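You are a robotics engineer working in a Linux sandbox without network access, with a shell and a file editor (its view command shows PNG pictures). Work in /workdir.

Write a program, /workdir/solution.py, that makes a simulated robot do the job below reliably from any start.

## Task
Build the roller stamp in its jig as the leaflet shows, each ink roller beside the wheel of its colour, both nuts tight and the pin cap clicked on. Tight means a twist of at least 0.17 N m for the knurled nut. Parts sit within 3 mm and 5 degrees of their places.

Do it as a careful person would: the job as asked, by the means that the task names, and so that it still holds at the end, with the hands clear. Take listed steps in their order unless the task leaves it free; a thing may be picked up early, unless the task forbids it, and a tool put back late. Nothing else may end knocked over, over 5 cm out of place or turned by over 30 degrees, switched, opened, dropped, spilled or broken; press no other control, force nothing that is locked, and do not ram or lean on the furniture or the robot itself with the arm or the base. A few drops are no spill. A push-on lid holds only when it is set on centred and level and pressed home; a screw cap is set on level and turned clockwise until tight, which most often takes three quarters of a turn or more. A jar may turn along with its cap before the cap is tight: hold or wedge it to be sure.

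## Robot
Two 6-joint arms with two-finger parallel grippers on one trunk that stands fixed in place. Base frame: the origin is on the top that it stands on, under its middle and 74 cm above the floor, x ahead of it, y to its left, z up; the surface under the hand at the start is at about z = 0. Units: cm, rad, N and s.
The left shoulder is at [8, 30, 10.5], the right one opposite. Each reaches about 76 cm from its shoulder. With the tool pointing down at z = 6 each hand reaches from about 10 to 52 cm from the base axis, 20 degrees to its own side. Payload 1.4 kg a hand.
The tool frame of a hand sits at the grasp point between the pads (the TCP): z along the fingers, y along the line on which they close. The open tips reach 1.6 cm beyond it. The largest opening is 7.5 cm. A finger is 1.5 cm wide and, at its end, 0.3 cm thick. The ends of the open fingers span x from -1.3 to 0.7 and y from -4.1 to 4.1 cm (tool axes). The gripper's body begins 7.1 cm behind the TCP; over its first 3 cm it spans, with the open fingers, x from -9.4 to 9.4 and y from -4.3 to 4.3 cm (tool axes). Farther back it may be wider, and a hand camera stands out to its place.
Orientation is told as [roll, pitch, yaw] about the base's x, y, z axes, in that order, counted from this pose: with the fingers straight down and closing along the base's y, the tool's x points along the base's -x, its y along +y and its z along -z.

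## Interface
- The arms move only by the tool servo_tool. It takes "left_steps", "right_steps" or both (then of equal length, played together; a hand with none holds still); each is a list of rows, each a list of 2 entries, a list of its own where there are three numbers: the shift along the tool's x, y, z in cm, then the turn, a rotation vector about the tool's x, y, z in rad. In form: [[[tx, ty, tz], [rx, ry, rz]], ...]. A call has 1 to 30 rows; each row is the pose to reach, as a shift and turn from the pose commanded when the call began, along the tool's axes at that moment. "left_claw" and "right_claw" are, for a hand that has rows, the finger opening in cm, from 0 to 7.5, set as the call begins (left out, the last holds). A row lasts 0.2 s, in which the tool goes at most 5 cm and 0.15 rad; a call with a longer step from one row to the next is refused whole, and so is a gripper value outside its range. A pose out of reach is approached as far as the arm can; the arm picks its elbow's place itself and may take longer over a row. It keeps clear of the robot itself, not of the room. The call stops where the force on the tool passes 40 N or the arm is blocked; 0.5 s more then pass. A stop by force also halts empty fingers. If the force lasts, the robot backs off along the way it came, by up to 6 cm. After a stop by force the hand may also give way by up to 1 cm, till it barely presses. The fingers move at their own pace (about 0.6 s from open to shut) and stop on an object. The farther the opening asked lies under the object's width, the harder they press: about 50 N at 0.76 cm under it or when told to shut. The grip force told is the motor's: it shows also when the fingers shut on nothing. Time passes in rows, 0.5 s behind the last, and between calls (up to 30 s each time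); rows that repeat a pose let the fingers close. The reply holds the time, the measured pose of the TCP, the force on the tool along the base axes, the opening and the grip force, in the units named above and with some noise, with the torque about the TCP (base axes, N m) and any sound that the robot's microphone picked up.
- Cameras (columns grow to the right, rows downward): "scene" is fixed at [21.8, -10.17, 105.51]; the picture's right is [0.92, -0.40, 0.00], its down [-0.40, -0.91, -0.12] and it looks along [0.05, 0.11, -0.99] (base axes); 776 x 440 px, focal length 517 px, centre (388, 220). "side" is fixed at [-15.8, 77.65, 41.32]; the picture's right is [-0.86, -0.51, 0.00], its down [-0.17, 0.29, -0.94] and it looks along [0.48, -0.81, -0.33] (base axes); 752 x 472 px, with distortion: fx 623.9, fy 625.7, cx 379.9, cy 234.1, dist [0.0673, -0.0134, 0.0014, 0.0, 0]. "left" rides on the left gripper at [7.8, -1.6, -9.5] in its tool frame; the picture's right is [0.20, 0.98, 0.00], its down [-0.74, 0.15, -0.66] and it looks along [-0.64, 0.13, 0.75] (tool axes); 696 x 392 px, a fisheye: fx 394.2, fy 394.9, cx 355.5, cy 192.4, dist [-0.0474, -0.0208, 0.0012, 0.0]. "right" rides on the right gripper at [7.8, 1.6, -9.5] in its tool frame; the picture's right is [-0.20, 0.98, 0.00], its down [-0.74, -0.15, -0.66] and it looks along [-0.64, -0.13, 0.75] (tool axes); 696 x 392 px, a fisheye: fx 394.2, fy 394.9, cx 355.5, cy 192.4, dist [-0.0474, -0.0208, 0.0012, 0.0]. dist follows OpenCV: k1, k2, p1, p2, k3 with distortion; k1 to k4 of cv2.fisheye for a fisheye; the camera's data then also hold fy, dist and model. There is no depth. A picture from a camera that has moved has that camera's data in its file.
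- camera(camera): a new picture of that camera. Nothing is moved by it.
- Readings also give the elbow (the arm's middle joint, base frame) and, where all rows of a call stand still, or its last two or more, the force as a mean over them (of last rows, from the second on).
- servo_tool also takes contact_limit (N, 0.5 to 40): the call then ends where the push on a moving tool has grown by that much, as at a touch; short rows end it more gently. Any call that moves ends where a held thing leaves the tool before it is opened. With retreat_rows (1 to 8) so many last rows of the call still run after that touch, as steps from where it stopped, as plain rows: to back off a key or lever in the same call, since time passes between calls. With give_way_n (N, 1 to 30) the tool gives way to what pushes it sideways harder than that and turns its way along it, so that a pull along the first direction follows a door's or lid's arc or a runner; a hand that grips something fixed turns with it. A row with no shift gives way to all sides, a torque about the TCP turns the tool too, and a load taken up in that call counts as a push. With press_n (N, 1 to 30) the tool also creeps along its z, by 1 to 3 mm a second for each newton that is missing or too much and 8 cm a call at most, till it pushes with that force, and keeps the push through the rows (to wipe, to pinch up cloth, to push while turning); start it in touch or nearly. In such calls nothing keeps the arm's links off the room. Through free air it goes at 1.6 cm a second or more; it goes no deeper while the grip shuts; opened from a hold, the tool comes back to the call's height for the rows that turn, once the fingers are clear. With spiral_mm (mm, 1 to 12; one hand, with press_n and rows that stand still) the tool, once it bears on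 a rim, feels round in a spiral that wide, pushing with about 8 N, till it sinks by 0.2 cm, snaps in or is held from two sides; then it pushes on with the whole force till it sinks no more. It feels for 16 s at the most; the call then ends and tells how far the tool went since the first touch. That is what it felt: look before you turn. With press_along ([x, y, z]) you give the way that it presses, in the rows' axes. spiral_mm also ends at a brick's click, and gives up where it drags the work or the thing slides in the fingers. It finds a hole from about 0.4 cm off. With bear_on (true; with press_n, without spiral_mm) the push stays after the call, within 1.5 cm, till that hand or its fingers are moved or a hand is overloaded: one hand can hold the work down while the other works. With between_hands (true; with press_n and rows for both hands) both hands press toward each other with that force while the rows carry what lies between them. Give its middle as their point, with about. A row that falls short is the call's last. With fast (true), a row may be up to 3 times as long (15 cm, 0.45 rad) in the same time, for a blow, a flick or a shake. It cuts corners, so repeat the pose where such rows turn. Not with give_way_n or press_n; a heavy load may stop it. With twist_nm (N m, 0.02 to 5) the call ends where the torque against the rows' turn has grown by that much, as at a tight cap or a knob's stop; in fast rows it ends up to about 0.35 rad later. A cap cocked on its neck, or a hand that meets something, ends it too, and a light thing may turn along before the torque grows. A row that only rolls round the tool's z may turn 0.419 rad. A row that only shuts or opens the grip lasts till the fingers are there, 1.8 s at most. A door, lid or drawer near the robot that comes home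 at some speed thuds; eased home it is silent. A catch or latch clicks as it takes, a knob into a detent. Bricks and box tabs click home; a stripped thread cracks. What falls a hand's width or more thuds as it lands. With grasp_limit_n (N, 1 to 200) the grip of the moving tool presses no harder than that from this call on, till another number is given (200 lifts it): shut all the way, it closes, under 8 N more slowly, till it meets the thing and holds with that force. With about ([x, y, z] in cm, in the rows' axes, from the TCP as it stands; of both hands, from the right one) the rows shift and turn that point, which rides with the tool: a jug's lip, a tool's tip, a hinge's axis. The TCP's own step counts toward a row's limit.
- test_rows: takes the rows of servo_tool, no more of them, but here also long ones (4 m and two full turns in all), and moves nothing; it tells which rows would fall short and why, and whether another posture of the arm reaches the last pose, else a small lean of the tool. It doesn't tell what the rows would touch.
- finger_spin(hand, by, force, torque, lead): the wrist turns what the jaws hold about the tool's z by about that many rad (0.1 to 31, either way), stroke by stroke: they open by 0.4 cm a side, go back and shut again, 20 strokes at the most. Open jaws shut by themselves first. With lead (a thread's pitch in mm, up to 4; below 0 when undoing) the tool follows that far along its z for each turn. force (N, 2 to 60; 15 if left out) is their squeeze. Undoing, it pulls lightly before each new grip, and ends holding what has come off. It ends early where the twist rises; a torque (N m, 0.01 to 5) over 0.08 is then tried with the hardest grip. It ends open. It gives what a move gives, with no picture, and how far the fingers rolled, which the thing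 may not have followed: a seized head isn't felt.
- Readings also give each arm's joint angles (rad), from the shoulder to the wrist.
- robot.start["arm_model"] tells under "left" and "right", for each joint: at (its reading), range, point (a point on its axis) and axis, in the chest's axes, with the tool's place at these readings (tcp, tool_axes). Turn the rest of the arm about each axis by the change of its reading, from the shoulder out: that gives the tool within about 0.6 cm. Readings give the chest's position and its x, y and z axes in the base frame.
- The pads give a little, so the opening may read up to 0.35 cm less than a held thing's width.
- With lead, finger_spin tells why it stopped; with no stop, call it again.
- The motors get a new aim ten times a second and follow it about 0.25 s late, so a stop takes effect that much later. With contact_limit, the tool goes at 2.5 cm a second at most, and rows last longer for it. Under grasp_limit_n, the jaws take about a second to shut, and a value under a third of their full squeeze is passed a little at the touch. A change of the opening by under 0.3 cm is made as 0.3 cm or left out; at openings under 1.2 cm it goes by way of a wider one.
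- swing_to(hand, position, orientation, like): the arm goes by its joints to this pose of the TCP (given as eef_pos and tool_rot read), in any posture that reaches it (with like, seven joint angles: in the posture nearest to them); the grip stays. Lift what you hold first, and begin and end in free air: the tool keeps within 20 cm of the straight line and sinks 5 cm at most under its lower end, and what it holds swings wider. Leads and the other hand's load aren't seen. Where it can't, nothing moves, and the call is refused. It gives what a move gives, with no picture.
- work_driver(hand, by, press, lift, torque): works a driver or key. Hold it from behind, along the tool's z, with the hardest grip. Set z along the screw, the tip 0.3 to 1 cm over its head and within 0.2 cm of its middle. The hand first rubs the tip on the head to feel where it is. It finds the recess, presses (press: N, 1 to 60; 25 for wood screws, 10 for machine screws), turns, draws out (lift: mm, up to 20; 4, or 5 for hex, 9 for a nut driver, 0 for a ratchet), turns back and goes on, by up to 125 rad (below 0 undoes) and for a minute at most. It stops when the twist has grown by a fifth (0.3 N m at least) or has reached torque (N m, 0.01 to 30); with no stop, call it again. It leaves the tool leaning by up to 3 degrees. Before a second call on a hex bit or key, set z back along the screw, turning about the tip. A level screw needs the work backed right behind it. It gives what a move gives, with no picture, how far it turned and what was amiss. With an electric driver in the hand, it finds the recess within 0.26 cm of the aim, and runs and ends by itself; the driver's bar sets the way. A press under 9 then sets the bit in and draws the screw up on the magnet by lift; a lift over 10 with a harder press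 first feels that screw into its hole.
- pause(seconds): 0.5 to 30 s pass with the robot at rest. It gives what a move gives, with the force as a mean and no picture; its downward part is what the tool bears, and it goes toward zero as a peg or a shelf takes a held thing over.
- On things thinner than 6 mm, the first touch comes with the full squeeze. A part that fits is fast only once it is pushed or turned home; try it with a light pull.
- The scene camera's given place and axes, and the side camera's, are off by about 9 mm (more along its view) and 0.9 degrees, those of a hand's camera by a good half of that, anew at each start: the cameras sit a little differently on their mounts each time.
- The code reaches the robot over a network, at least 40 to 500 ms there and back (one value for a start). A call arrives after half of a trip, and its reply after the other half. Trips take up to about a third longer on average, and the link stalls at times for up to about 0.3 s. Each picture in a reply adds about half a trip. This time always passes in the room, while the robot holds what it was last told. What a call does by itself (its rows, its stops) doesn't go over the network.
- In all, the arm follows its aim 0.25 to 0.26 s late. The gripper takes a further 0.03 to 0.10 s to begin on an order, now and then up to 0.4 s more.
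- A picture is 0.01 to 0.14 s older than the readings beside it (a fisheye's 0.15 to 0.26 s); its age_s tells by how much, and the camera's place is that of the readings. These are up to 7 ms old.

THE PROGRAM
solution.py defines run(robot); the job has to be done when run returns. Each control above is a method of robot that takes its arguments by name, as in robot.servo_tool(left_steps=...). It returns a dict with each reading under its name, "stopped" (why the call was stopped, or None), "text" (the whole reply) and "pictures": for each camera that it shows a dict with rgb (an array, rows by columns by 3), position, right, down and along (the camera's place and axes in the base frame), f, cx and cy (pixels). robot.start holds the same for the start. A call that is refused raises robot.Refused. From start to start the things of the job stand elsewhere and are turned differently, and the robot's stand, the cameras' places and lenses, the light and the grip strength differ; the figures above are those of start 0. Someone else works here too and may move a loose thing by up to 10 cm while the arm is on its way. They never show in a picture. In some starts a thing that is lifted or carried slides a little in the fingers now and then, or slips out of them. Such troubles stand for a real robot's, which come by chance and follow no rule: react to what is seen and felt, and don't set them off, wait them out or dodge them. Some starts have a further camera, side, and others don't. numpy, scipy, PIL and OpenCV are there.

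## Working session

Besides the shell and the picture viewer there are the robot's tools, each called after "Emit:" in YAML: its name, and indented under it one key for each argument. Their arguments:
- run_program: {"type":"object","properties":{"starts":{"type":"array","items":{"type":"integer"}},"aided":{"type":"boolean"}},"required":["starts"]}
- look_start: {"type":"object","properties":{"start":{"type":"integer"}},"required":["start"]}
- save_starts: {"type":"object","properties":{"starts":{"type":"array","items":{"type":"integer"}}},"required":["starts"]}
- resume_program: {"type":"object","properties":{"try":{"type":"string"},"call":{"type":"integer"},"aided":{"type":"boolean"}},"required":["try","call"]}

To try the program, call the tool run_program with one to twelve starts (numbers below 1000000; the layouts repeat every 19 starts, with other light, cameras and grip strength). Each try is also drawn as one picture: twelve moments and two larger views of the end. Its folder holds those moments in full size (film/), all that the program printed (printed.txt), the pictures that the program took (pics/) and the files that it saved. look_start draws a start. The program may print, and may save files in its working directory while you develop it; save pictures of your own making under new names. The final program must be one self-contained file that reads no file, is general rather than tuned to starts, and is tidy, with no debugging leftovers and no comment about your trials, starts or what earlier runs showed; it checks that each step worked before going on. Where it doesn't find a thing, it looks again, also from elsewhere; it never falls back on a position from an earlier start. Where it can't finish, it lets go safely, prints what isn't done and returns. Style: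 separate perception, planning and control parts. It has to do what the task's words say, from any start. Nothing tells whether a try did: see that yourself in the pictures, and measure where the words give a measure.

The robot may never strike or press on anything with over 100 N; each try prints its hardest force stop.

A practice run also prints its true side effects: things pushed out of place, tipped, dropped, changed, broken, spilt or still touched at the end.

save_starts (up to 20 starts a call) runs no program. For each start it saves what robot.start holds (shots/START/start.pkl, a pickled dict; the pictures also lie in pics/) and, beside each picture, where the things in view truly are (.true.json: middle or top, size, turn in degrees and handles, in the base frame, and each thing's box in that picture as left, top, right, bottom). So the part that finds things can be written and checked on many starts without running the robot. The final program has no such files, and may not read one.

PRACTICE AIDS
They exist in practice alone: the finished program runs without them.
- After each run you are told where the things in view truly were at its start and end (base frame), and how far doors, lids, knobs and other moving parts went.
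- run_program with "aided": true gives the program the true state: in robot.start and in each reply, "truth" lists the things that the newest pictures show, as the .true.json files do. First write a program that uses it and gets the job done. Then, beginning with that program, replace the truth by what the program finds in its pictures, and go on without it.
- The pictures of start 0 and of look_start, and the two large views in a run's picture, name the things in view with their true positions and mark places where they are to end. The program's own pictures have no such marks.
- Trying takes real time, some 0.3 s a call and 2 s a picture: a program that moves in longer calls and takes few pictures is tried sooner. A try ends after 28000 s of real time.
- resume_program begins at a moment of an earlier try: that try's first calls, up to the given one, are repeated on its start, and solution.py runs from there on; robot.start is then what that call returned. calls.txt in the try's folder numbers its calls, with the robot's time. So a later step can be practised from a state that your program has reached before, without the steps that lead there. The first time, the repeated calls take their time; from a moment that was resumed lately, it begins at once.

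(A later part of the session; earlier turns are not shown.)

```bash
cd /workdir && cat src/00_header.py src/10_geometry.py src/15_solids.py src/20_things.py
```

```text
"""Builds the roller stamp in its jig."""

from collections import namedtuple
from copy import copy
from functools import cached_property, lru_cache, partial
from itertools import chain, product
from operator import attrgetter

import cv2
import numpy as np
from scipy import ndimage
from scipy.spatial import ConvexHull
from scipy.spatial.transform import Rotation

# ======================================================================================
# Geometry: poses are 4 x 4 matrices, lengths are in cm
# ======================================================================================

UP = np.array([0.0, 0.0, 1.0])
TOOL_DOWN = np.diag([-1.0, 1.0, -1.0])


def rot(vector):
    return Rotation.from_rotvec(vector).as_matrix()


def rot_log(matrix):
    return Rotation.from_matrix(matrix).as_rotvec()


def pose(position=(0, 0, 0), axes=None):
    out = np.eye(4)
    out[:3, 3] = position
    if axes is not None:
        out[:3, :3] = axes
    return out


def flat_pose(x, y, yaw=0.0, z=0.0):
    return pose((x, y, z), rot([0, 0, yaw]))


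def small_pose(step):
    """The pose for a shift (first three numbers) and a rotation vector (last three)."""
    return pose(step[:3], rot(step[3:6]))


def pose_step(origin, target):
    """The shift and turn, in the axes of `origin`, that lead to `target`."""
    relative = inverse(origin) @ target
    return np.r_[relative[:3, 3], rot_log(relative[:3, :3])]


def inverse(frame):
    return pose(-frame[:3, :3].T @ frame[:3, 3], frame[:3, :3].T)


def apply(frame, points):
    return np.asarray(points, float) @ frame[:3, :3].T + frame[:3, 3]


def shifted(frame, shift):
    return pose(frame[:3, 3] + shift, frame[:3, :3])


def unit(vectors):
    return vectors / (np.linalg.norm(vectors, axis=-1, keepdims=True) + 1e-12)


def apart(frame, other):
    """The level distance between two poses."""
    return np.linalg.norm(frame[:2, 3] - other[:2, 3])


def heading(frame):
    return np.arctan2(frame[1, 0], frame[0, 0])


def wrap(angle):
    return (angle + np.pi) % (2 * np.pi) - np.pi


def jacobian(function, x, step=1e-4):
    base = function(x)
    return np.stack([(function(x + step * e) - base) / step for e in np.eye(len(x))], -1)


class Kinematics:
    """Closed-form kinematics of one arm, for single poses or stacks of them."""

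    JOINTS = [0, 1, 3, 4, 5, 6]
    SQUARE = np.array([0, 0, np.pi / 2, np.pi / 2, np.pi / 2, 0])

    def __init__(self, start, side):
        model = start["arm_model"][side]
        self.limits = np.array(model["range"])[self.JOINTS]
        points = np.array(model["point"] + [model["tcp"]])[self.JOINTS + [7]]
        points = points + np.round(start["chest position"], 1)
        axes = unit(np.array(model["axis"])[self.JOINTS])
        for j, turn in enumerate(self.SQUARE - np.array(model["at"])[self.JOINTS]):
            spin = rot(axes[j] * turn)
            points[j + 1:] = (points[j + 1:] - points[j]) @ spin.T + points[j]
            axes[j + 1:] = axes[j + 1:] @ spin.T
        self.hand = np.sign(axes[0, 2])
        self.base = np.r_[points[0, :2], 0.0]
        wrist = np.array([points[5, 0], points[5, 1], points[4, 2]])
        self.links = np.diff([self.base, *points[1:4], wrist], axis=0) * [1, 0, 1]
        self.tool = TOOL_DOWN @ (points[6] - wrist) * [1, 0, 1]
        self.stand = np.eye(4)

    def displaced(self, step):
        """The same arm, shifted and leaning a little about its foot."""
        other = copy(self)
        other.stand = pose(self.base) @ small_pose(step) @ pose(-self.base)
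        return other

    def chain(self, q):
        """The tool's pose, and the points of shoulder, elbow, wrist pitch and wrist centre."""
        q = np.asarray(q, float) - self.SQUARE
        swing = self.hand * q[..., 0]
        pitch = np.cumsum(q[..., :4] * [0, 1, 1, 1], axis=-1)
        out = np.cumsum(np.cos(pitch) * self.links[:, 0] + np.sin(pitch) * self.links[:, 2], -1)
        high = np.cumsum(np.cos(pitch) * self.links[:, 2] - np.sin(pitch) * self.links[:, 0], -1)
        points = self.base + np.stack([out * np.cos(swing)[..., None], out * np.sin(swing)[..., None], high], -1)
        angles = np.stack([pitch[..., 3], -self.hand * q[..., 4], -self.hand * q[..., 5]], -1)
        axes = rot(swing[..., None] * UP) @ Rotation.from_euler("YXZ", angles).as_matrix() @ TOOL_DOWN
        frame = np.zeros(q.shape[:-1] + (4, 4))
        frame[..., :3, :3] = axes
        frame[..., :3, 3] = points[..., 3, :] + axes @ self.tool
        frame[..., 3, 3] = 1
        return self.stand @ frame, apply(self.stand, points)

    def forward(self, q):
        return self.chain(q)[0]

    def loads(self, q):
        """How hard the arm's weight turns each joint, in units of what is usual there."""
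        tool, (shoulder, elbow, wrist, centre) = self.chain(q)
        out, hand = rot(self.hand * q[0] * UP)[0] * [1, -1, 0], apply(tool, (-2, 0, -9))
        return np.array([0, (1.2 * elbow + 1.3 * wrist + 0.75 * hand - 3.25 * shoulder) @ out / 100,
                         (0.8 * wrist + 0.75 * hand - 1.55 * elbow) @ out / 40, (hand - wrist) @ out / 10,
                         np.cross(out, hand - centre)[2] * self.hand / 10, 0])

    def solve(self, frame):
        """Joint angles for a pose, and their least room to a limit (negative: out of reach)."""
        frame = inverse(self.stand) @ frame
        axes = frame[..., :3, :3]
        wrist = frame[..., :3, 3] - axes @ self.tool - self.base
        swing = np.arctan2(wrist[..., 1], wrist[..., 0])
        local = rot(-swing[..., None] * UP) @ axes @ TOOL_DOWN
        pitch, roll, spin = np.moveaxis(Rotation.from_matrix(local).as_euler("YXZ"), -1, 0)
        shoulder, upper, fore, drop = self.links
        out = np.hypot(wrist[..., 0], wrist[..., 1]) - shoulder[0] - np.sin(pitch) * drop[2]
        high = wrist[..., 2] - shoulder[2] - np.cos(pitch) * drop[2]
        a, b, span = np.linalg.norm(upper), np.linalg.norm(fore), np.hypot(out, high)
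        stretch = (span ** 2 - a ** 2 - b ** 2) / (2 * a * b)
        bend = np.arccos(np.clip(stretch, -1, 1))
        lean = np.arctan2(out, high) - np.arctan2(b * np.sin(bend), a + b * np.cos(bend))
        q2 = lean - np.arctan2(upper[0], upper[2])
        q3 = lean + bend - np.arctan2(fore[0], fore[2]) - q2
        q = np.stack([self.hand * swing, q2, q3, pitch - q2 - q3, -self.hand * roll, -self.hand * spin], -1)
        q = q + self.SQUARE
        room = np.minimum(q - self.limits[:, 0], self.limits[:, 1] - q).min(-1)
        return q, np.minimum(room, 3 * (0.95 - stretch))


class Camera:
    """A camera's lens (pinhole, radial or fisheye) and its pose as the robot tells it."""

    def __init__(self, picture):
        axes = np.column_stack([picture["right"], picture["down"], picture["along"]])
        self.told = pose(picture["position"], rot(rot_log(axes)))
        self.focal = np.array([picture["f"], picture.get("fy", picture["f"])])
        self.centre = np.array([picture["cx"], picture["cy"]])
        self.fisheye = picture.get("model") == "fisheye"
        dist = np.asarray(picture.get("dist", np.zeros(4)), float)
        self.terms = np.r_[dist[:4][::-1] if self.fisheye else dist[:2][::-1], 1.0]
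        self.size = np.array(picture["rgb"].shape[1::-1])

    def project(self, points):
        """Pixels of points that are given in the camera's own axes."""
        off = np.hypot(points[..., 0], points[..., 1]) + 1e-9
        angle = np.minimum(np.arctan2(off, points[..., 2]), 1.25)
        radius = angle if self.fisheye else np.tan(np.minimum(angle, 1.0))
        radius = radius * np.polyval(self.terms, radius ** 2)
        return points[..., :2] * (radius / off)[..., None] * self.focal + self.centre

    def rays(self, pixels):
        """Unit rays through pixels, in the camera's own axes."""
        plane = (np.asarray(pixels, float) - self.centre) / self.focal
        seen = np.hypot(plane[..., 0], plane[..., 1]) + 1e-9
        radius = seen
        for _ in range(8):
            radius = np.minimum(seen / np.polyval(self.terms, radius ** 2), 1.3)
        angle = radius if self.fisheye else np.arctan(radius)
        return np.concatenate([plane * (np.sin(angle) / seen)[..., None], np.cos(angle)[..., None]], -1)

    def shows(self, pixels, border=0.0):
        return np.all((pixels >= border) & (pixels <= self.size - 1 - border), axis=-1)


class Solid:
    """A convex body of one material: it hides things, shows an outline and can be bumped into."""

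    def __init__(self, corners, material="any", traced=True):
        hull = ConvexHull(corners)
        self.corners, self.material, self.traced = hull.points, material, traced
        self.planes, face = np.unique(np.round(hull.equations, 6) + 0.0, axis=0, return_inverse=True)
        face = face.ravel()
        pairs = [(*np.delete(simplex, k), face[i], face[j])
                 for i, (simplex, beside) in enumerate(zip(hull.simplices, hull.neighbors))
                 for k, j in enumerate(beside) if face[i] < face[j]]
        self.edges = np.array(pairs)

    def moved(self, frame, traced=None):
        other = copy(self)
        other.corners = apply(frame, self.corners)
        normals = self.planes[:, :3] @ frame[:3, :3].T
        other.planes = np.column_stack([normals, self.planes[:, 3] - normals @ frame[:3, 3]])
        other.traced = self.traced if traced is None else traced
        return other

    def distance(self, points):
        """How far points lie outside, at least (negative inside)."""
        return (points @ self.planes[:, :3].T + self.planes[:, 3]).max(-1)

    def depth(self, rays):
        """How far unit rays from the origin go until they meet the body (inf: they miss it)."""
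        out = np.full(len(rays), np.inf)
        middle = self.corners.mean(0)
        size = np.linalg.norm(self.corners - middle, axis=1).max()
        close = middle @ middle - (rays @ middle) ** 2 < size ** 2
        slope = rays[close] @ self.planes[:, :3].T
        reach = -self.planes[:, 3] / np.where(np.abs(slope) < 1e-9, 1e-9, slope)
        enter = np.where(slope < 0, reach, 0.0).max(-1)
        leave = np.where(slope >= 0, reach, np.inf).min(-1)
        out[close] = np.where((enter < leave) & (enter > 0), enter, np.inf)
        return out

    def outline(self, spacing):
        """Points on the outline as the origin sees it, `spacing` rad apart, and outward normals."""
        facing = self.planes[:, 3] > 0
        edges = self.edges[facing[self.edges[:, 2]] != facing[self.edges[:, 3]]]
        a, b = self.corners[edges[:, 0]], self.corners[edges[:, 1]]
        ends = np.r_[0.0, np.cumsum(np.linalg.norm(unit(a) - unit(b), axis=1))]
        marks = np.arange(spacing / 2, ends[-1], spacing)
        k = np.searchsorted(ends, marks) - 1
        share = (marks - ends[k]) / (ends[k + 1] - ends[k])
        normals = unit(np.cross(a, b))[k]
        return a[k] + (b - a)[k] * share[:, None], -normals * np.sign(normals @ self.corners.mean(0))[:, None]


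def box(xs, ys, zs, material="any", traced=True):
    return Solid(np.array(list(product(xs, ys, zs)), float), material, traced)


def drum(radius, zs, material="any", ys=(0.0,), x=0.0, traced=True, sides=32):
    """An upright cylinder; with several radii a barrel, with two ys a bar with round ends."""
    angles = np.linspace(0, 2 * np.pi, sides, endpoint=False)
    radii = np.broadcast_to(radius, len(zs)) * (1 + (np.pi / sides) ** 2 / 3)
    return Solid(np.array([(x + r * np.cos(a), y + r * np.sin(a), z)
                           for r, z in zip(radii, zs) for y in ys for a in angles]), material, traced)


def moved(solids, frame, traced=None):
    return [solid.moved(frame, traced) for solid in solids]


# ======================================================================================
# The things of the job: their looks, their sizes and the leaflet's order
# ======================================================================================

# Brightness, red over green and green over blue (logarithms, against the table top), and how
# much the brightness varies.
MATERIALS = {
    "table": ((0.0, 0.0, 0.0), 0.2),
    "wood": ((-0.3, 0.25, 0.32), 0.15),
    "stop": ((-0.75, 0.3, 0.17), 0.15),
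    "steel": ((0.0, -0.03, -0.06), 0.6),
    "rod": ((-0.35, 0.0, 0.0), 0.6),
    "finger": ((-1.1, 0.0, 0.0), 0.25),
    "black": ((-1.1, -0.03, -0.06), 0.25),
    "bore": ((-1.5, 0.0, 0.0), 0.3),
    "hub": ((0.15, 0.0, 0.0), 0.2),
    "tread": ((-0.4, 0.15, 0.15), 0.25),
    "brass": ((-0.4, 0.15, 0.6), 0.6),
    "thread": ((-1.3, 0.2, 0.75), 0.3),
    "gloss": ((-0.45, 0.36, 0.06), 0.6),
    "brown": ((-0.65, 0.3, 0.06), 0.4),
    "red": ((-0.6, 0.95, 0.0), 0.25),
    "yellow": ((-0.25, 0.14, 0.85), 0.25),
    "green": ((-0.55, -0.63, 0.46), 0.25),
    "blue": ((-0.5, -0.37, -0.55), 0.25),
    "purple": ((-0.45, 0.35, -0.68), 0.25),
}
COLOURS = ("red", "yellow", "green", "blue", "purple")

# The jig's frame has its origin on the table under the stamp, and y along the stamp.
Rod = namedtuple("Rod", "y radius top")
AXLE, PIN, POST = Rod(6.25, 0.4, 12.3), Rod(2.57, 0.3, 12.4), Rod(-6.25, 0.4, 12.3)
RODS = (AXLE, PIN, POST)
FLOOR, COLLAR, PITCH, DECK = 1.6, 0.35, 1.9, 11.6


def board_solids():
    """The jig: a board with six stops, between which the stamp's frame has a little play."""
    solids = [box((-3.97, 3.97), (-10.48, 10.48), (0, 1.16), "wood")]
    for end in (-1, 1):
        solids.append(box((-1.18, 1.18), (7.83 * end, 9.09 * end), (1.16, 1.57), "stop"))
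        for side in (-1, 1):
            solids.append(box((1.6 * side, 2.78 * side), (3.81 * end, 6.19 * end), (1.16, 1.57), "stop"))
            solids.append(drum(0.31, (1.16, 1.31), "steel", (9.6 * end,), 3.0 * side, sides=12))
    return solids


def frame_solids():
    rods = [drum(rod.radius - np.array([0, 0, 0.11]), (FLOOR, rod.top - 0.25, rod.top), "rod", (rod.y,), sides=16)
            for rod in RODS]
    return rods + [drum(1.6, (1.16, FLOOR), "steel", (AXLE.y, POST.y)),
                   drum(0.8, (FLOOR, FLOOR + COLLAR), ys=(AXLE.y,), traced=False, sides=12)]


# The leaflet's origin is on the table under the middle of its lower edge; its sheet leans back.
SHEET = pose(axes=rot([0, 0.59, 0]))


def leaflet_solid():
    """The leaflet with the room under it."""
    sheet = apply(SHEET, list(product([-0.15], (-21.3, 21.3), (0.0, 32.2))))
    return Solid(np.vstack([sheet, sheet * [1, 1, 0] + [2.0, 0, 0]]), traced=False)


def leaflet_lines():
    """Points on the lines that frame the leaflet's lower panels, and the way that each line runs."""
    rows = [(0, y, z, 0, 1, 0) for z in (1.6, 10.3, 19.0) for y in np.arange(-20, 20.1, 1.0)]
    columns = [(0, 8.08 * k, z, 0, 0, 1) for k in np.arange(-2.5, 3) for z in np.arange(2, 19, 0.8)
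               if z > 10.3 or k not in (-1.5, 0.5)]
    lines = np.array(rows + columns, float)
    return apply(SHEET, lines[:, :3]), apply(SHEET, lines[:, 3:])


def stand_solids():
    """The robot's mast and the feet of its arms, in the base frame."""
    solids = [drum(5.6, (0, 5.0), traced=False, sides=12), drum(4.2, (5.0, 30.0), x=-1.0, traced=False, sides=12)]
    for y in (-30.0, 30.0):
        solids += [box((2.3, 9.7), (y - 10.2, y + 10.2), (0, 0.6), traced=False),
                   drum(4.8, (0, 14.0), ys=(y,), x=6.0, traced=False, sides=12)]
    return solids


BOARD, FRAME, LEAFLET, STAND = board_solids(), frame_solids(), leaflet_solid(), stand_solids()


def bore(radius, height, y=0.0, material="bore"):
    return drum(radius, (height, height + 0.01), material, (y,), sides=20)


class Shape:
    """A kind of part, with its origin under its middle; the fingertips go `pinch` above that."""

    def __init__(self, name, material, radius, height, pinch, solids, ys=(0.0,)):
        self.name, self.material, self.solids = name, material, solids
        self.radius, self.height, self.pinch = radius, height, pinch
        self.hull = drum(radius, (0, height), ys=ys, sides=12, traced=False)


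WHEELS = [Shape(f"{colour} wheel", colour, 2.45, 1.2, 0.15, [
    drum(2.3, (0, 1.19), "tread", traced=False), drum(2.15, (1.19, 1.2), colour), bore(0.45, 1.2)])
    for colour in COLOURS]
ROLLERS = [Shape(f"{colour} roller", colour, 1.2, 1.9, 0.4, [
    drum((1.05, 1.2, 1.2, 1.05), (0.28, 0.4, 1.5, 1.62), colour), drum(0.78, (0.04, 1.86), "hub"), bore(0.36, 1.86)])
    for colour in COLOURS]
SPACER = Shape("spacer", "black", 1.0, 0.7, 0.05, [drum(1.0, (0.04, 0.66), "black"), drum(0.45, (0.66, 0.67), traced=False)])
GRIP = Shape("grip", "brown", 1.5, 9.6, 4.0, [
    drum((1.41, 1.5, 1.41), (0.02, 4.8, 9.57), "brown"), drum(1.4, (9.57, 9.58), "gloss"), bore(0.45, 9.58)])
PLATE = Shape("side plate", "steel", 1.6, 0.4, -0.4, [
    drum(1.6, (0.39, 0.4), "steel", (AXLE.y, POST.y)), drum(1.59, (0, 0.39), "stop", (AXLE.y, POST.y), traced=False),
    *(bore(rod.radius + 0.045, 0.4, rod.y) for rod in RODS)], ys=(AXLE.y, POST.y))
NUT = Shape("nut", "brass", 1.2, 1.2, 0.25, [
    drum(1.2, (0.03, 1.14), "brass"), drum(1.2, (1.14, 1.15), "brass"), bore(0.42, 1.15, material="thread")])
CAP = Shape("pin cap", "black", 0.7, 1.4, 0.35, [drum((0.7, 0.7, 0.5, 0.2), (0.03, 1.2, 1.32, 1.4), "black")])

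# The side plate is laid out on two bars of this height.
PLATE_REST = 1.2
BARS = box((-1.9, 1.9), (-5.0, 5.0), (0, PLATE_REST), traced=False)

Step = namedtuple("Step", "shape y seat top")


def leaflet_steps():
    """Each part with the place of its origin in the jig, and the height at which it meets its rod."""
    steps = []
    for level, wheel in enumerate(WHEELS):
        seat = FLOOR + COLLAR + level * PITCH
        if level:
            steps.append(Step(SPACER, AXLE.y, seat - SPACER.height, AXLE.top))
        steps.append(Step(wheel, AXLE.y, seat, AXLE.top))
    steps += [Step(roller, PIN.y, FLOOR + level * PITCH, PIN.top) for level, roller in enumerate(ROLLERS)]
    return steps + [Step(GRIP, POST.y, FLOOR, POST.top), Step(PLATE, 0.0, DECK - PLATE.height, AXLE.top + 0.3),
                    Step(NUT, AXLE.y, DECK, AXLE.top), Step(NUT, POST.y, DECK, POST.top), Step(CAP, PIN.y, DECK, PIN.top)]


STEPS = leaflet_steps()

# Sections through a finger, from its tip: z, front x, back x, inner y and outer y.
FINGER = ((1.58, 0.72, -0.49, -0.013, 0.29), (-1.1, 0.72, -2.865, 0.074, 0.763),
          (-4.77, 0.7, -6.14, 0.318, 2.306), (-6.3, 0.75, -9.4, 0.35, 2.5))
TIP = np.array([0.12, 0.0, FINGER[0][0]])


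@lru_cache(maxsize=None)
def finger_slabs(side):
    return [Solid(np.array([(x, side * y, z) for z, front, back, inner, outer in FINGER[k:k + 2]
                            for x, y in ((front, inner), (front, outer), (back, inner), (back, outer - 0.1))]),
                  *(("finger", True) if k < 2 else ("any", False))) for k in range(3)]


def finger_solids(width, traced=False):
    """What a hand's camera sees of its own gripper, in the tool's axes."""
    slabs = [slab.moved(pose((0, side * width / 2, 0)), traced and slab.traced)
             for side in (-1, 1) for slab in finger_slabs(side)]
    return slabs + [box((-9.4, 0.9), (-4.5, 4.5), (-9, -5.7), traced=False)]


def arm_solids(kinematics, joints):
    """Rough hulls of an arm's links and its gripper, in the base frame."""
    tool, hinges = kinematics.chain(joints)
    ball = 4.6 * unit(np.array([way for way in product((-1, 0, 1), repeat=3) if any(way)], float))
    links = [Solid(np.vstack([a + ball, b + ball]), traced=False) for a, b in zip(hinges, hinges[1:])]
    return links + moved([box((-9.4, 10.0), (-4.5, 4.5), (-16, -5.7), traced=False), *finger_solids(7.5)], tool)


def camera_mount(side):
    """The pose in which a hand's camera is meant to sit on the tool."""
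    place = np.array([7.8, -1.6 if side == "left" else 1.6, -9.5])
    along, right = -unit(place + 0.34 * UP), unit(np.cross(UP, place))
    return pose(place, np.column_stack([right, np.cross(along, right), along]))
```

```bash
cd /workdir && cat src/30_edges.py src/35_finding.py
```

```text
# ======================================================================================
# Perception: pictures, and fitting the outlines of known shapes to them
# ======================================================================================

EDGE_NOISE = 1.5


class View:
    """A picture with its camera's best known pose; `tones` are brightness and two colour axes."""

    def __init__(self, picture):
        self.camera = Camera(picture)
        self.pose = self.camera.told
        self.rgb = picture["rgb"].astype(np.float32)
        self.linear = 255 * (self.rgb / 255) ** 2.2
        logs = np.log(self.rgb + 12.0)
        tones = np.dstack([logs.mean(-1), logs[..., 0] - logs[..., 1], logs[..., 1] - logs[..., 2]])
        usual = tones[::4, ::4].reshape(-1, 3)
        usual = usual[usual[:, 0] > np.percentile(usual[:, 0], 45)]
        self.tones = tones - np.median(usual, axis=0)
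        self.spread_slants = {}

    @cached_property
    def slants(self):
        """For eight directions, how clearly each pixel lies on an edge that runs across it."""
        tones = cv2.GaussianBlur(self.tones, (0, 0), 0.9) * np.float32([1.0, 1.3, 1.3])
        dx, dy = (cv2.Sobel(tones, -1, k, 1 - k, scale=1 / 8) for k in (1, 0))
        steep = [np.linalg.norm(dx * np.cos(a) + dy * np.sin(a), axis=2) for a in np.arange(8, dtype=np.float32) * np.pi / 8]
        clear = np.maximum(steep - 1.5 * np.roll(steep, 4, axis=0) - 0.006, 0)
        return clear / (clear + 0.025)

    def slants_within(self, reach):
        """The same for edges up to `reach` px away, less what clutter gives in every direction."""
        if reach not in self.spread_slants:
            maps = np.array([cv2.GaussianBlur(cv2.dilate(slant, disc(reach - 1)), (0, 0), reach / 2) for slant in self.slants])
            self.spread_slants[reach] = np.pad(maps - 0.7 * maps.mean(0), ((0, 0), (1, 1), (1, 1)))
        return self.spread_slants[reach]

    def pixels(self, points):
        return self.camera.project(apply(inverse(self.pose), points))

    def ground(self, pixels, height):
        """Where the rays through pixels come down to a height."""
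        rays = self.camera.rays(pixels) @ self.pose[:3, :3].T
        reach = (height - self.pose[2, 3]) / np.minimum(rays[..., 2], -1e-3)
        return self.pose[:3, 3] + rays * reach[..., None]


def sample(image, pixels):
    """The image at a grid (rows by columns by 2) of pixels."""
    pixels = pixels.astype(np.float32)
    return cv2.remap(image, pixels[..., 0], pixels[..., 1], cv2.INTER_CUBIC, borderMode=cv2.BORDER_REPLICATE)


def nearest_solid(solids, rays):
    """For each ray, the index of the first solid that it meets (-1: none) and the distance."""
    depths = np.array([solid.depth(rays) for solid in solids])
    return np.where(np.isfinite(depths.min(0)), depths.argmin(0), -1), depths.min(0)


Edges = namedtuple("Edges", "points pixels normals contrast owner")


def contrast_filter(inside, outside):
    """Weights on the tones that give 1 for the step between two materials; zeros if it is unsure."""
    (tone_in, spread_in), (tone_out, spread_out) = MATERIALS[inside], MATERIALS[outside]
    step = np.subtract(tone_out, tone_in)
    weights = step / np.array([spread_in ** 2 + spread_out ** 2, 0.015, 0.015])
    return weights / (weights @ step) if weights @ step > 2.0 else np.zeros(3)


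def visible_edges(camera, solids, spacing, room=2.0):
    """The outline points of the traced solids (in the camera's axes) that show against something else."""
    outlines = [(k, *solid.outline(spacing / camera.focal[0])) for k, solid in enumerate(solids) if solid.traced]
    owner = np.concatenate([np.full(len(points), k) for k, points, _ in outlines])
    points, outward = (np.concatenate([outline[i] for outline in outlines]) for i in (1, 2))
    pixels = camera.project(points)
    keep = camera.shows(pixels, 3.0) & (points[:, 2] > 0.5)
    owner, points, outward, pixels = owner[keep], points[keep], outward[keep], pixels[keep]
    along = unit(camera.project(points + 0.01 * np.cross(unit(points), outward)) - pixels)
    normals = along[:, ::-1] * [1, -1]
    normals *= np.sign(np.sum(normals * (camera.project(points + 0.01 * outward) - pixels), 1))[:, None]
    probes = pixels + normals * np.array([-room, -0.4, 0.4, room])[:, None, None]
    hit, depth = (a.reshape(4, -1) for a in nearest_solid(solids, camera.rays(probes.reshape(-1, 2))))
    seen = np.array([solid.material for solid in solids] + ["table"])[hit]
    keep = (hit[1] == owner) & (seen[0] == seen[1]) & (seen[2] == seen[3]) & (seen[1] != seen[2])
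    keep &= (depth[2] > np.linalg.norm(points, axis=1) - 0.25) & (seen[2] != "any")
    pairs = list(zip(seen[1][keep], seen[2][keep]))
    filters = {pair: contrast_filter(*pair) for pair in set(pairs)}
    contrast = np.array([filters[pair] for pair in pairs]).reshape(-1, 3)
    return Edges(points[keep], pixels[keep], normals[keep], contrast, owner[keep])


def find_edges(view, edges, reach):
    """How far along its normal each edge is seen (px), and whether it is seen at all."""
    offsets = np.arange(-np.ceil(reach) - 3, np.ceil(reach) + 3.1, 0.5)
    grid = edges.pixels[:, None] + edges.normals[:, None] * offsets[:, None]
    beside = edges.normals[:, None, ::-1] * [1, -1]
    tones = sum(sample(view.tones, grid + k * beside) for k in (-1, 0, 1)) / 3
    colours = sum(sample(view.linear, grid + k * beside) for k in (-1, 0, 1)) / 3
    slope = 6 * ndimage.gaussian_filter1d(tones, 1.6, axis=1, order=1)
    strength = np.where(edges.contrast.any(1)[:, None], np.einsum("nsc,nc->ns", slope, edges.contrast),
                        np.linalg.norm(slope, axis=2) / 0.4)
    peaks = (strength >= np.roll(strength, 1, 1)) & (strength >= np.roll(strength, -1, 1)) & (np.abs(offsets) <= reach)
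    score = np.where(peaks, np.minimum(strength, 1.2) * np.exp(-0.5 * (offsets / reach) ** 2), 0.0)
    best, rows = np.clip(score.argmax(1), 5, len(offsets) - 6), np.arange(len(score))[:, None]
    window = best[:, None] + np.arange(-4, 5)
    profile = colours[rows, window]
    across = profile[:, -3:].mean(1) - profile[:, :3].mean(1)
    rise = np.maximum(np.einsum("nsc,nc->ns", np.diff(profile, axis=1), across), 0.0) ** 2 + 1e-6
    found = np.sum(rise * (offsets[window][:, :-1] + 0.25), 1) / rise.sum(1)
    return found, (score.max(1) > 0.2) & view.camera.shows(edges.pixels + edges.normals * found[:, None], 2.0)


def search_edges(view, trace, size):
    """The x, of `size` standard normal numbers, that lays an outline best on the picture's edges.

    trace(x) gives the normals of the outline near x, and its pixels as a function of x.
    """
    random = np.random.default_rng(0)
    swarm, best = 1.2 * random.normal(size=(min(6000, 30 * 4 ** size), size)), np.zeros(size)
    for reach in (7, 4, 2):
        normals, pixels_at = trace(best)
        if len(normals) < 8:
            break
        keep = np.unique(np.linspace(0, len(normals) - 1, 220).astype(int))
        slope = jacobian(pixels_at, best)[keep]
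        origin = pixels_at(best)[keep] - slope @ best + 1.5
        slant = np.round(np.arctan2(*normals[keep].T[::-1]) * 8 / np.pi).astype(int) % 8
        stiffness = np.eye(size) + np.einsum("nki,nkj->ij", slope, slope) / len(keep) / reach ** 2
        for scatter in (0.7, 0.4, 0.2):
            pixels = origin + (swarm @ slope.reshape(-1, size).T).reshape(len(swarm), -1, 2)
            column, row = np.moveaxis(np.clip(pixels, 0, view.camera.size + 1).astype(int), -1, 0)
            scores = 100 * view.slants_within(reach)[slant, row, column].mean(1) - np.sum(swarm ** 2, 1) / 2
            leaders = swarm[np.argsort(-scores)[:len(swarm) // 40 + 10]]
            steps = random.normal(size=(min(len(swarm), 1500), size)) @ np.linalg.inv(np.linalg.cholesky(stiffness))
            best, swarm = leaders[0], np.vstack([leaders, leaders[random.integers(len(leaders), size=len(steps))] + scatter * steps])
    return best


Fit = namedtuple("Fit", "x information support count")


def fit_outline(view, bodies, placing, size, fixed=()):
    """Finds the x, of `size` standard normal numbers, for which some bodies match the picture.

    Each body is a list of solids, and placing(x) gives their poses in the camera's axes; `fixed`
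    solids are in these axes already. `support` is the matched share of `count` outline points.
    """
    body_of = np.repeat(np.arange(len(bodies)), [len(body) for body in bodies])

    def outline(x, spacing):
        frames = placing(x)
        solids = [solid for body, frame in zip(bodies, frames) for solid in moved(body, frame)]
        edges = visible_edges(view.camera, solids + list(fixed), spacing)

        def pixels_at(other):
            shifts = (np.array(placing(other)) @ np.linalg.inv(frames))[body_of[edges.owner]]
            return view.camera.project(np.einsum("nij,nj->ni", shifts[:, :3, :3], edges.points) + shifts[:, :3, 3])

        return edges, pixels_at

    def trace(x):
        edges, pixels_at = outline(x, 4.0)
        return edges.normals, pixels_at

    x = search_edges(view, trace, size)
    for reach in (4.0, 2.5, 2.0):
        edges, pixels_at = outline(x, 2.5)
        if len(edges.points) < 8:
            return Fit(x, np.zeros((size, size)), 0.0, 0)
        found, seen = find_edges(view, edges, reach)
        slope, start = np.einsum("nk,nki->ni", edges.normals, jacobian(pixels_at, x)), x
        for scale in np.geomspace(reach, max(0.35, reach / 5), 5):
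            miss = slope @ (x - start) - found
            weights = seen / (1 + (miss / scale) ** 2) ** 2 / EDGE_NOISE ** 2
            information = slope.T @ (slope * weights[:, None])
            x = x - np.linalg.solve(information + np.eye(size), slope.T @ (weights * miss) + x)
    return Fit(x, information, float(np.mean(seen & (np.abs(slope @ (x - start) - found) < 0.9))), len(found))
# ======================================================================================
# Perception: finding things on the table
# ======================================================================================

Sighting = namedtuple("Sighting", "shape pose score")
TONE_WEIGHTS = np.array([0.5, 1.0, 1.0])


def top_view(view, height, step):
    """The tones as seen from above on the plane at a height, where they show, and each pixel's place."""
    x, y = np.meshgrid(np.arange(-5, 72, step), np.arange(-62, 78, step))
    places = np.stack([x, y, np.full_like(x, height)], -1)
    pixels = view.pixels(places)
    return sample(view.tones, pixels), view.camera.shows(pixels), places


def disc(radius):
    return cv2.getStructuringElement(cv2.MORPH_ELLIPSE, (2 * round(radius) + 1,) * 2)


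def peaks(image, least, radius, most):
    """The rows and columns of an image's highest local peaks."""
    found = np.argwhere((image > least) & (image >= cv2.dilate(image, disc(radius))))
    return tuple(found[np.argsort(-image[tuple(found.T)])[:most]].T)


def material_mask(tones, material, step):
    """The pixels of a top view that may show a material."""
    tones = cv2.GaussianBlur(tones, (0, 0), 0.15 / step)
    if material == "black":
        darkness = cv2.morphologyEx(tones[..., 0], cv2.MORPH_BLACKHAT, np.ones((round(5 / step),) * 2, np.uint8))
        return (darkness > 0.42) & (tones[..., 0] < -0.45) & (np.hypot(tones[..., 1], tones[..., 2]) < 0.25)
    hue = unit(np.array(MATERIALS[material][0][1:]))
    along, across = tones[..., 1:] @ hue, tones[..., 1:] @ [-hue[1], hue[0]]
    return (along > (0.13 if material == "brown" else 0.2)) & (np.abs(across) < 0.04 + 0.22 * along)


def window(view, solids):
    """A grid of pixels over some solids and a margin round them, and their size in pixels."""
    corners = view.pixels(np.vstack([solid.corners for solid in solids]))
    low, high = corners.min(0), corners.max(0)
    size = (high - low).min()
    return np.stack(np.meshgrid(*np.linspace(low - 0.2 * size - 1, high + 0.2 * size + 1, 26).T), -1), size


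def expected_tones(view, solids, pixels):
    """The tones that solids in the base frame would give to a grid of pixels (nan where they could
    be anything), as bright as they show within their range; and which solid each pixel shows."""
    hit, _ = nearest_solid(moved(solids, inverse(view.pose)), view.camera.rays(pixels.reshape(-1, 2)))
    hit, light = hit.reshape(pixels.shape[:2]), sample(view.tones[..., 0], pixels)
    tones = np.zeros((*hit.shape, 3))
    for k in np.unique(hit[hit >= 0]):
        tone, spread = MATERIALS.get(solids[k].material, ([np.nan] * 3, 0.0))
        tones[hit == k] = np.clip(light[hit == k].mean(), tone[0] - spread, tone[0] + spread), *tone[1:]
    return tones, hit


def resemblance(view, solids, around, slack):
    """How well the picture correlates with these solids on their surroundings (1 at best), and
    at which shift in pixels; `slack` is the largest shift tried, as a share of their size."""
    pixels, size = window(view, solids)
    expected, hit = expected_tones(view, [*solids, *around], pixels)
    known = np.isfinite(expected[..., 0]) & view.camera.shows(pixels)
    if (known & (hit >= 0) & (hit < len(solids))).sum() < 30:
        return 0.0, np.zeros(2)
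    expected, cell = np.nan_to_num(expected, nan=-0.5), (pixels[1, 1] - pixels[0, 0])[::-1]
    expected = np.dstack([ndimage.gaussian_filter(expected[..., k], blur / cell + 0.3)
                          for k, blur in enumerate((0.5, 1.1, 1.1))])
    shifts = np.array(list(product(np.linspace(-1, 1, 7), repeat=2))) * slack * size
    a, b = expected[known], sample(view.tones, pixels[known] + shifts[:, None])
    a, b = ((tones - tones.mean(-2, keepdims=True)) * TONE_WEIGHTS for tones in (a, b))
    scores = np.sum(a * b, axis=(1, 2)) / np.sqrt(np.sum(a * a) * np.sum(b * b, axis=(1, 2)) + 1e-9)
    return float(scores.max() * known.mean() ** 0.3), shifts[scores.argmax()]


def presence(view, solids, around):
    """How much better the picture fits with these solids than without (-1 to 1); None if they wouldn't show."""
    pixels, _ = window(view, solids)
    (there, hit), (gone, _) = (expected_tones(view, things, pixels) for things in ([*solids, *around], around))
    telling = (hit >= 0) & (hit < len(solids)) & np.isfinite(there + gone).all(-1) & view.camera.shows(pixels)
    if telling.sum() < 35:
        return None
    seen = sample(view.tones, pixels)[telling]
    near, far = (np.linalg.norm((tones[telling] - seen) * TONE_WEIGHTS, axis=1).mean() for tones in (there, gone))
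    return (far - near) / (far + near)


def in_sight(view, points, around):
    """Whether points within the robot's reach show in the picture, from above and past the solids around."""
    local = apply(inverse(view.pose), points)
    _, depth = nearest_solid(moved(around, inverse(view.pose)), unit(local))
    near = (np.hypot(points[:, 0] - 6, np.abs(points[:, 1]) - 30) < 62) & (unit(points - view.pose[:3, 3])[:, 2] < -0.42)
    return near & view.camera.shows(view.camera.project(local)) & (depth > np.linalg.norm(local, axis=1))


def sight(view, shape, middle, around):
    """The best match for an upright round part whose middle is near a point."""
    for slack in (0.27, 0.08):
        score, shift = resemblance(view, moved(shape.solids, flat_pose(*middle[:2])), around, slack)
        middle = view.ground(view.pixels(middle) + shift, middle[2])
        if score < 0.45:
            break
    return Sighting(shape, flat_pose(*middle[:2]), score)


def find_round_parts(view, shapes, around, step=0.2):
    """Upright round parts that the picture seems to show; `around` are solids known to be there."""
    tops = {height: top_view(view, height, step) for height in (0.9, 4.5, 7.5)}
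    sightings = []
    for shape in shapes:
        patch = np.mean([material_mask(tones, shape.material, step) & shown
                         for height, (tones, shown, _) in tops.items() if height < max(shape.height, 1)], axis=0)
        core, halo = (cv2.filter2D(patch, -1, kernel / kernel.sum())
                      for kernel in (disc(shape.radius / step), disc((shape.radius + 1) / step)))
        places = tops[0.9][2][peaks(cv2.GaussianBlur(core - halo, (0, 0), 0.3 / step), 0.1, shape.radius / step, 100)]
        places[:, 2] = shape.height / 2
        sightings += [sight(view, shape, middle, around) for middle in places[in_sight(view, places, around)][:20]]
    return distinct([part for part in sightings if part.score > 0.62 and stands_free(part, around)])


def stands_free(part, around):
    return all(solid.distance(part.pose[:3, 3] + UP * 0.3) > max(part.shape.radius - 0.6, 0.5) for solid in around)


def distinct(sightings):
    """The best of each group of sightings that claim the same place."""
    kept = []
    for new in sorted(sightings, key=lambda sighting: -sighting.score):
        if all(apart(new.pose, old.pose) > max(new.shape.radius, old.shape.radius) for old in kept):
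            kept.append(new)
    return kept


def find_jig(view, step=0.3):
    """The pose of the jig's wooden board, but for half a turn; None if it doesn't show."""
    tones, shown, places = top_view(view, 1.0, step)
    wood = np.float32(material_mask(tones, "wood", step) & shown)
    evidence = (shown & (tones[..., 0] > -0.85)) * (2 * wood - 1)
    grid = np.stack(np.meshgrid(*[np.arange(-45, 46) * step] * 2, [0.0]), -1)[:, :, 0]
    best = []
    for yaw in np.arange(-np.pi / 2, np.pi / 2, 0.04):
        x, y, _ = np.abs(np.moveaxis(grid @ rot(UP * yaw), -1, 0))
        board, rim = (x < 4.0) & (y < 10.5), (x < 5.5) & (y < 12.0)
        sign = np.where(board, (x > 2.8) | (y > 9.0), -1.0 * rim).astype(np.float32)
        scores = cv2.filter2D(evidence, -1, sign, borderType=cv2.BORDER_CONSTANT)
        filled = cv2.filter2D(wood, -1, np.maximum(sign, 0), borderType=cv2.BORDER_CONSTANT) / np.maximum(sign, 0).sum()
        scores = np.where(filled > 0.35, scores / np.abs(sign).sum(), 0)
        best.append((scores.max(), *places.reshape(-1, 3)[scores.argmax(), :2], yaw))
    return flat_pose(*max(best)[1:]) if max(best)[0] > 0.4 else None


def find_leaflet(view, jig):
    """The leaflet that stands beyond the jig, from the lines of its print."""
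    points, ways = leaflet_lines()
    shifts = np.array(list(product(np.arange(12, 24, 0.3), np.arange(-20, 20, 0.4), [0.0]))) + jig[:3, 3]
    lines, best = view.slants_within(2), []
    for yaw in np.arange(-0.3, 0.3, 0.02):
        turned = apply(flat_pose(0, 0, yaw), np.array([points, points + ways]))
        dx, dy = np.diff(view.pixels(turned + shifts.mean(0)), axis=0)[0].T
        slant = np.round(np.arctan2(dx, -dy) * 8 / np.pi).astype(int) % 8
        column, row = np.clip(view.pixels(turned[0] + shifts[:, None]) + 1.5, 0, view.camera.size + 1).astype(int).T
        scores = lines[slant[:, None], row, column].mean(0)
        best.append((scores.max(), *shifts[scores.argmax(), :2], yaw))
    return flat_pose(*max(best)[1:])


def find_plate(view, around, step=0.1):
    """The side plate, from the row of its three holes and its outline; an empty list if it doesn't show."""
    tones, shown, places = top_view(view, PLATE_REST + PLATE.height, step)
    ring = cv2.circle(np.zeros((21, 21), np.uint8), (10, 10), 9, 1, 1)
    light, colour = cv2.GaussianBlur(tones[..., 0], (0, 0), 1.5), np.hypot(tones[..., 1], tones[..., 2])
    dots = np.where(shown & (cv2.dilate(colour, ring) < 0.3), cv2.erode(light, ring) - light, 0)
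    found = peaks(dots, 0.04, 4, 600)
    clear = in_sight(view, places[found] + UP * 0.2, around)
    holes, strength = places[found][clear], dots[found][clear]
    rows = []
    for a, b in np.argwhere(np.abs(np.linalg.norm(holes[:, None] - holes, axis=2) - (AXLE.y - POST.y)) < 0.45):
        misses = np.linalg.norm(holes - holes[a] - (holes[b] - holes[a]) * (AXLE.y - PIN.y) / (AXLE.y - POST.y), axis=1)
        if misses.min() < 0.35:
            (x, y, _), (dx, dy, _) = (holes[a] + holes[b]) / 2, holes[a] - holes[b]
            rows.append((strength[[a, b, misses.argmin()]].min(), x, y, np.arctan2(-dx, dy)))
    sightings = []
    for _, *rough in sorted(rows)[-5:]:
        def at(x):
            return flat_pose(*(rough + x * [0.15, 0.15, 0.02]), PLATE_REST)

        fit = fit_outline(view, [PLATE.solids], lambda x: [inverse(view.pose) @ at(x)], 3, moved(around, inverse(view.pose)))
        sightings += [Sighting(PLATE, at(fit.x), fit.support)] if fit.support > 0.6 and fit.count > 30 else []
    return distinct(sightings)


def find_bare_spots(view, places, radius):
    """Whether the picture shows nothing but table top within a radius of each place."""
    grid = np.array(list(product(np.linspace(-radius, radius, 21), np.linspace(-radius, radius, 21), [0.0])))
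    pixels = view.pixels(places[:, None] + grid)
    tones = sample(view.tones, pixels)
    even = np.abs(tones - np.median(tones, axis=1, keepdims=True)).max((1, 2)) < 0.3
    return even & view.camera.shows(pixels).all(1) & (np.abs(np.median(tones, axis=1)).max(1) < 0.6)


def fit_camera(view, solids):
    """The pose of a fixed camera, from solids whose places are known; as told if they don't show."""
    spread = np.array([1.0, 1.0, 1.5, 0.016, 0.016, 0.016])
    fit = fit_outline(view, [solids], lambda x: [inverse(view.camera.told @ small_pose(x * spread))], 6)
    return view.camera.told @ small_pose(fit.x * spread * (fit.support > 0.6))


def fit_load(view, shape, held, mount, fixed):
    """The pose of a part in the tool's axes, where it was last known at `held`; None if it isn't there."""
    pinch = pose((0, 0, TIP[2] - 0.5))
    for spread, least in (([0.15, 0.04, 0.12, 0.008, 0.03, 0.008], 0.6), ([0.5, 0.04, 0.5, 0.015, 0.15, 0.015], 0.55)):
        def at(x):
            return pinch @ small_pose(x * spread) @ inverse(pinch) @ held

        fit = fit_outline(view, [shape.solids], lambda x: [inverse(mount) @ at(x)], 6, fixed)
        if fit.support > least:
            return at(fit.x)
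    return None
```

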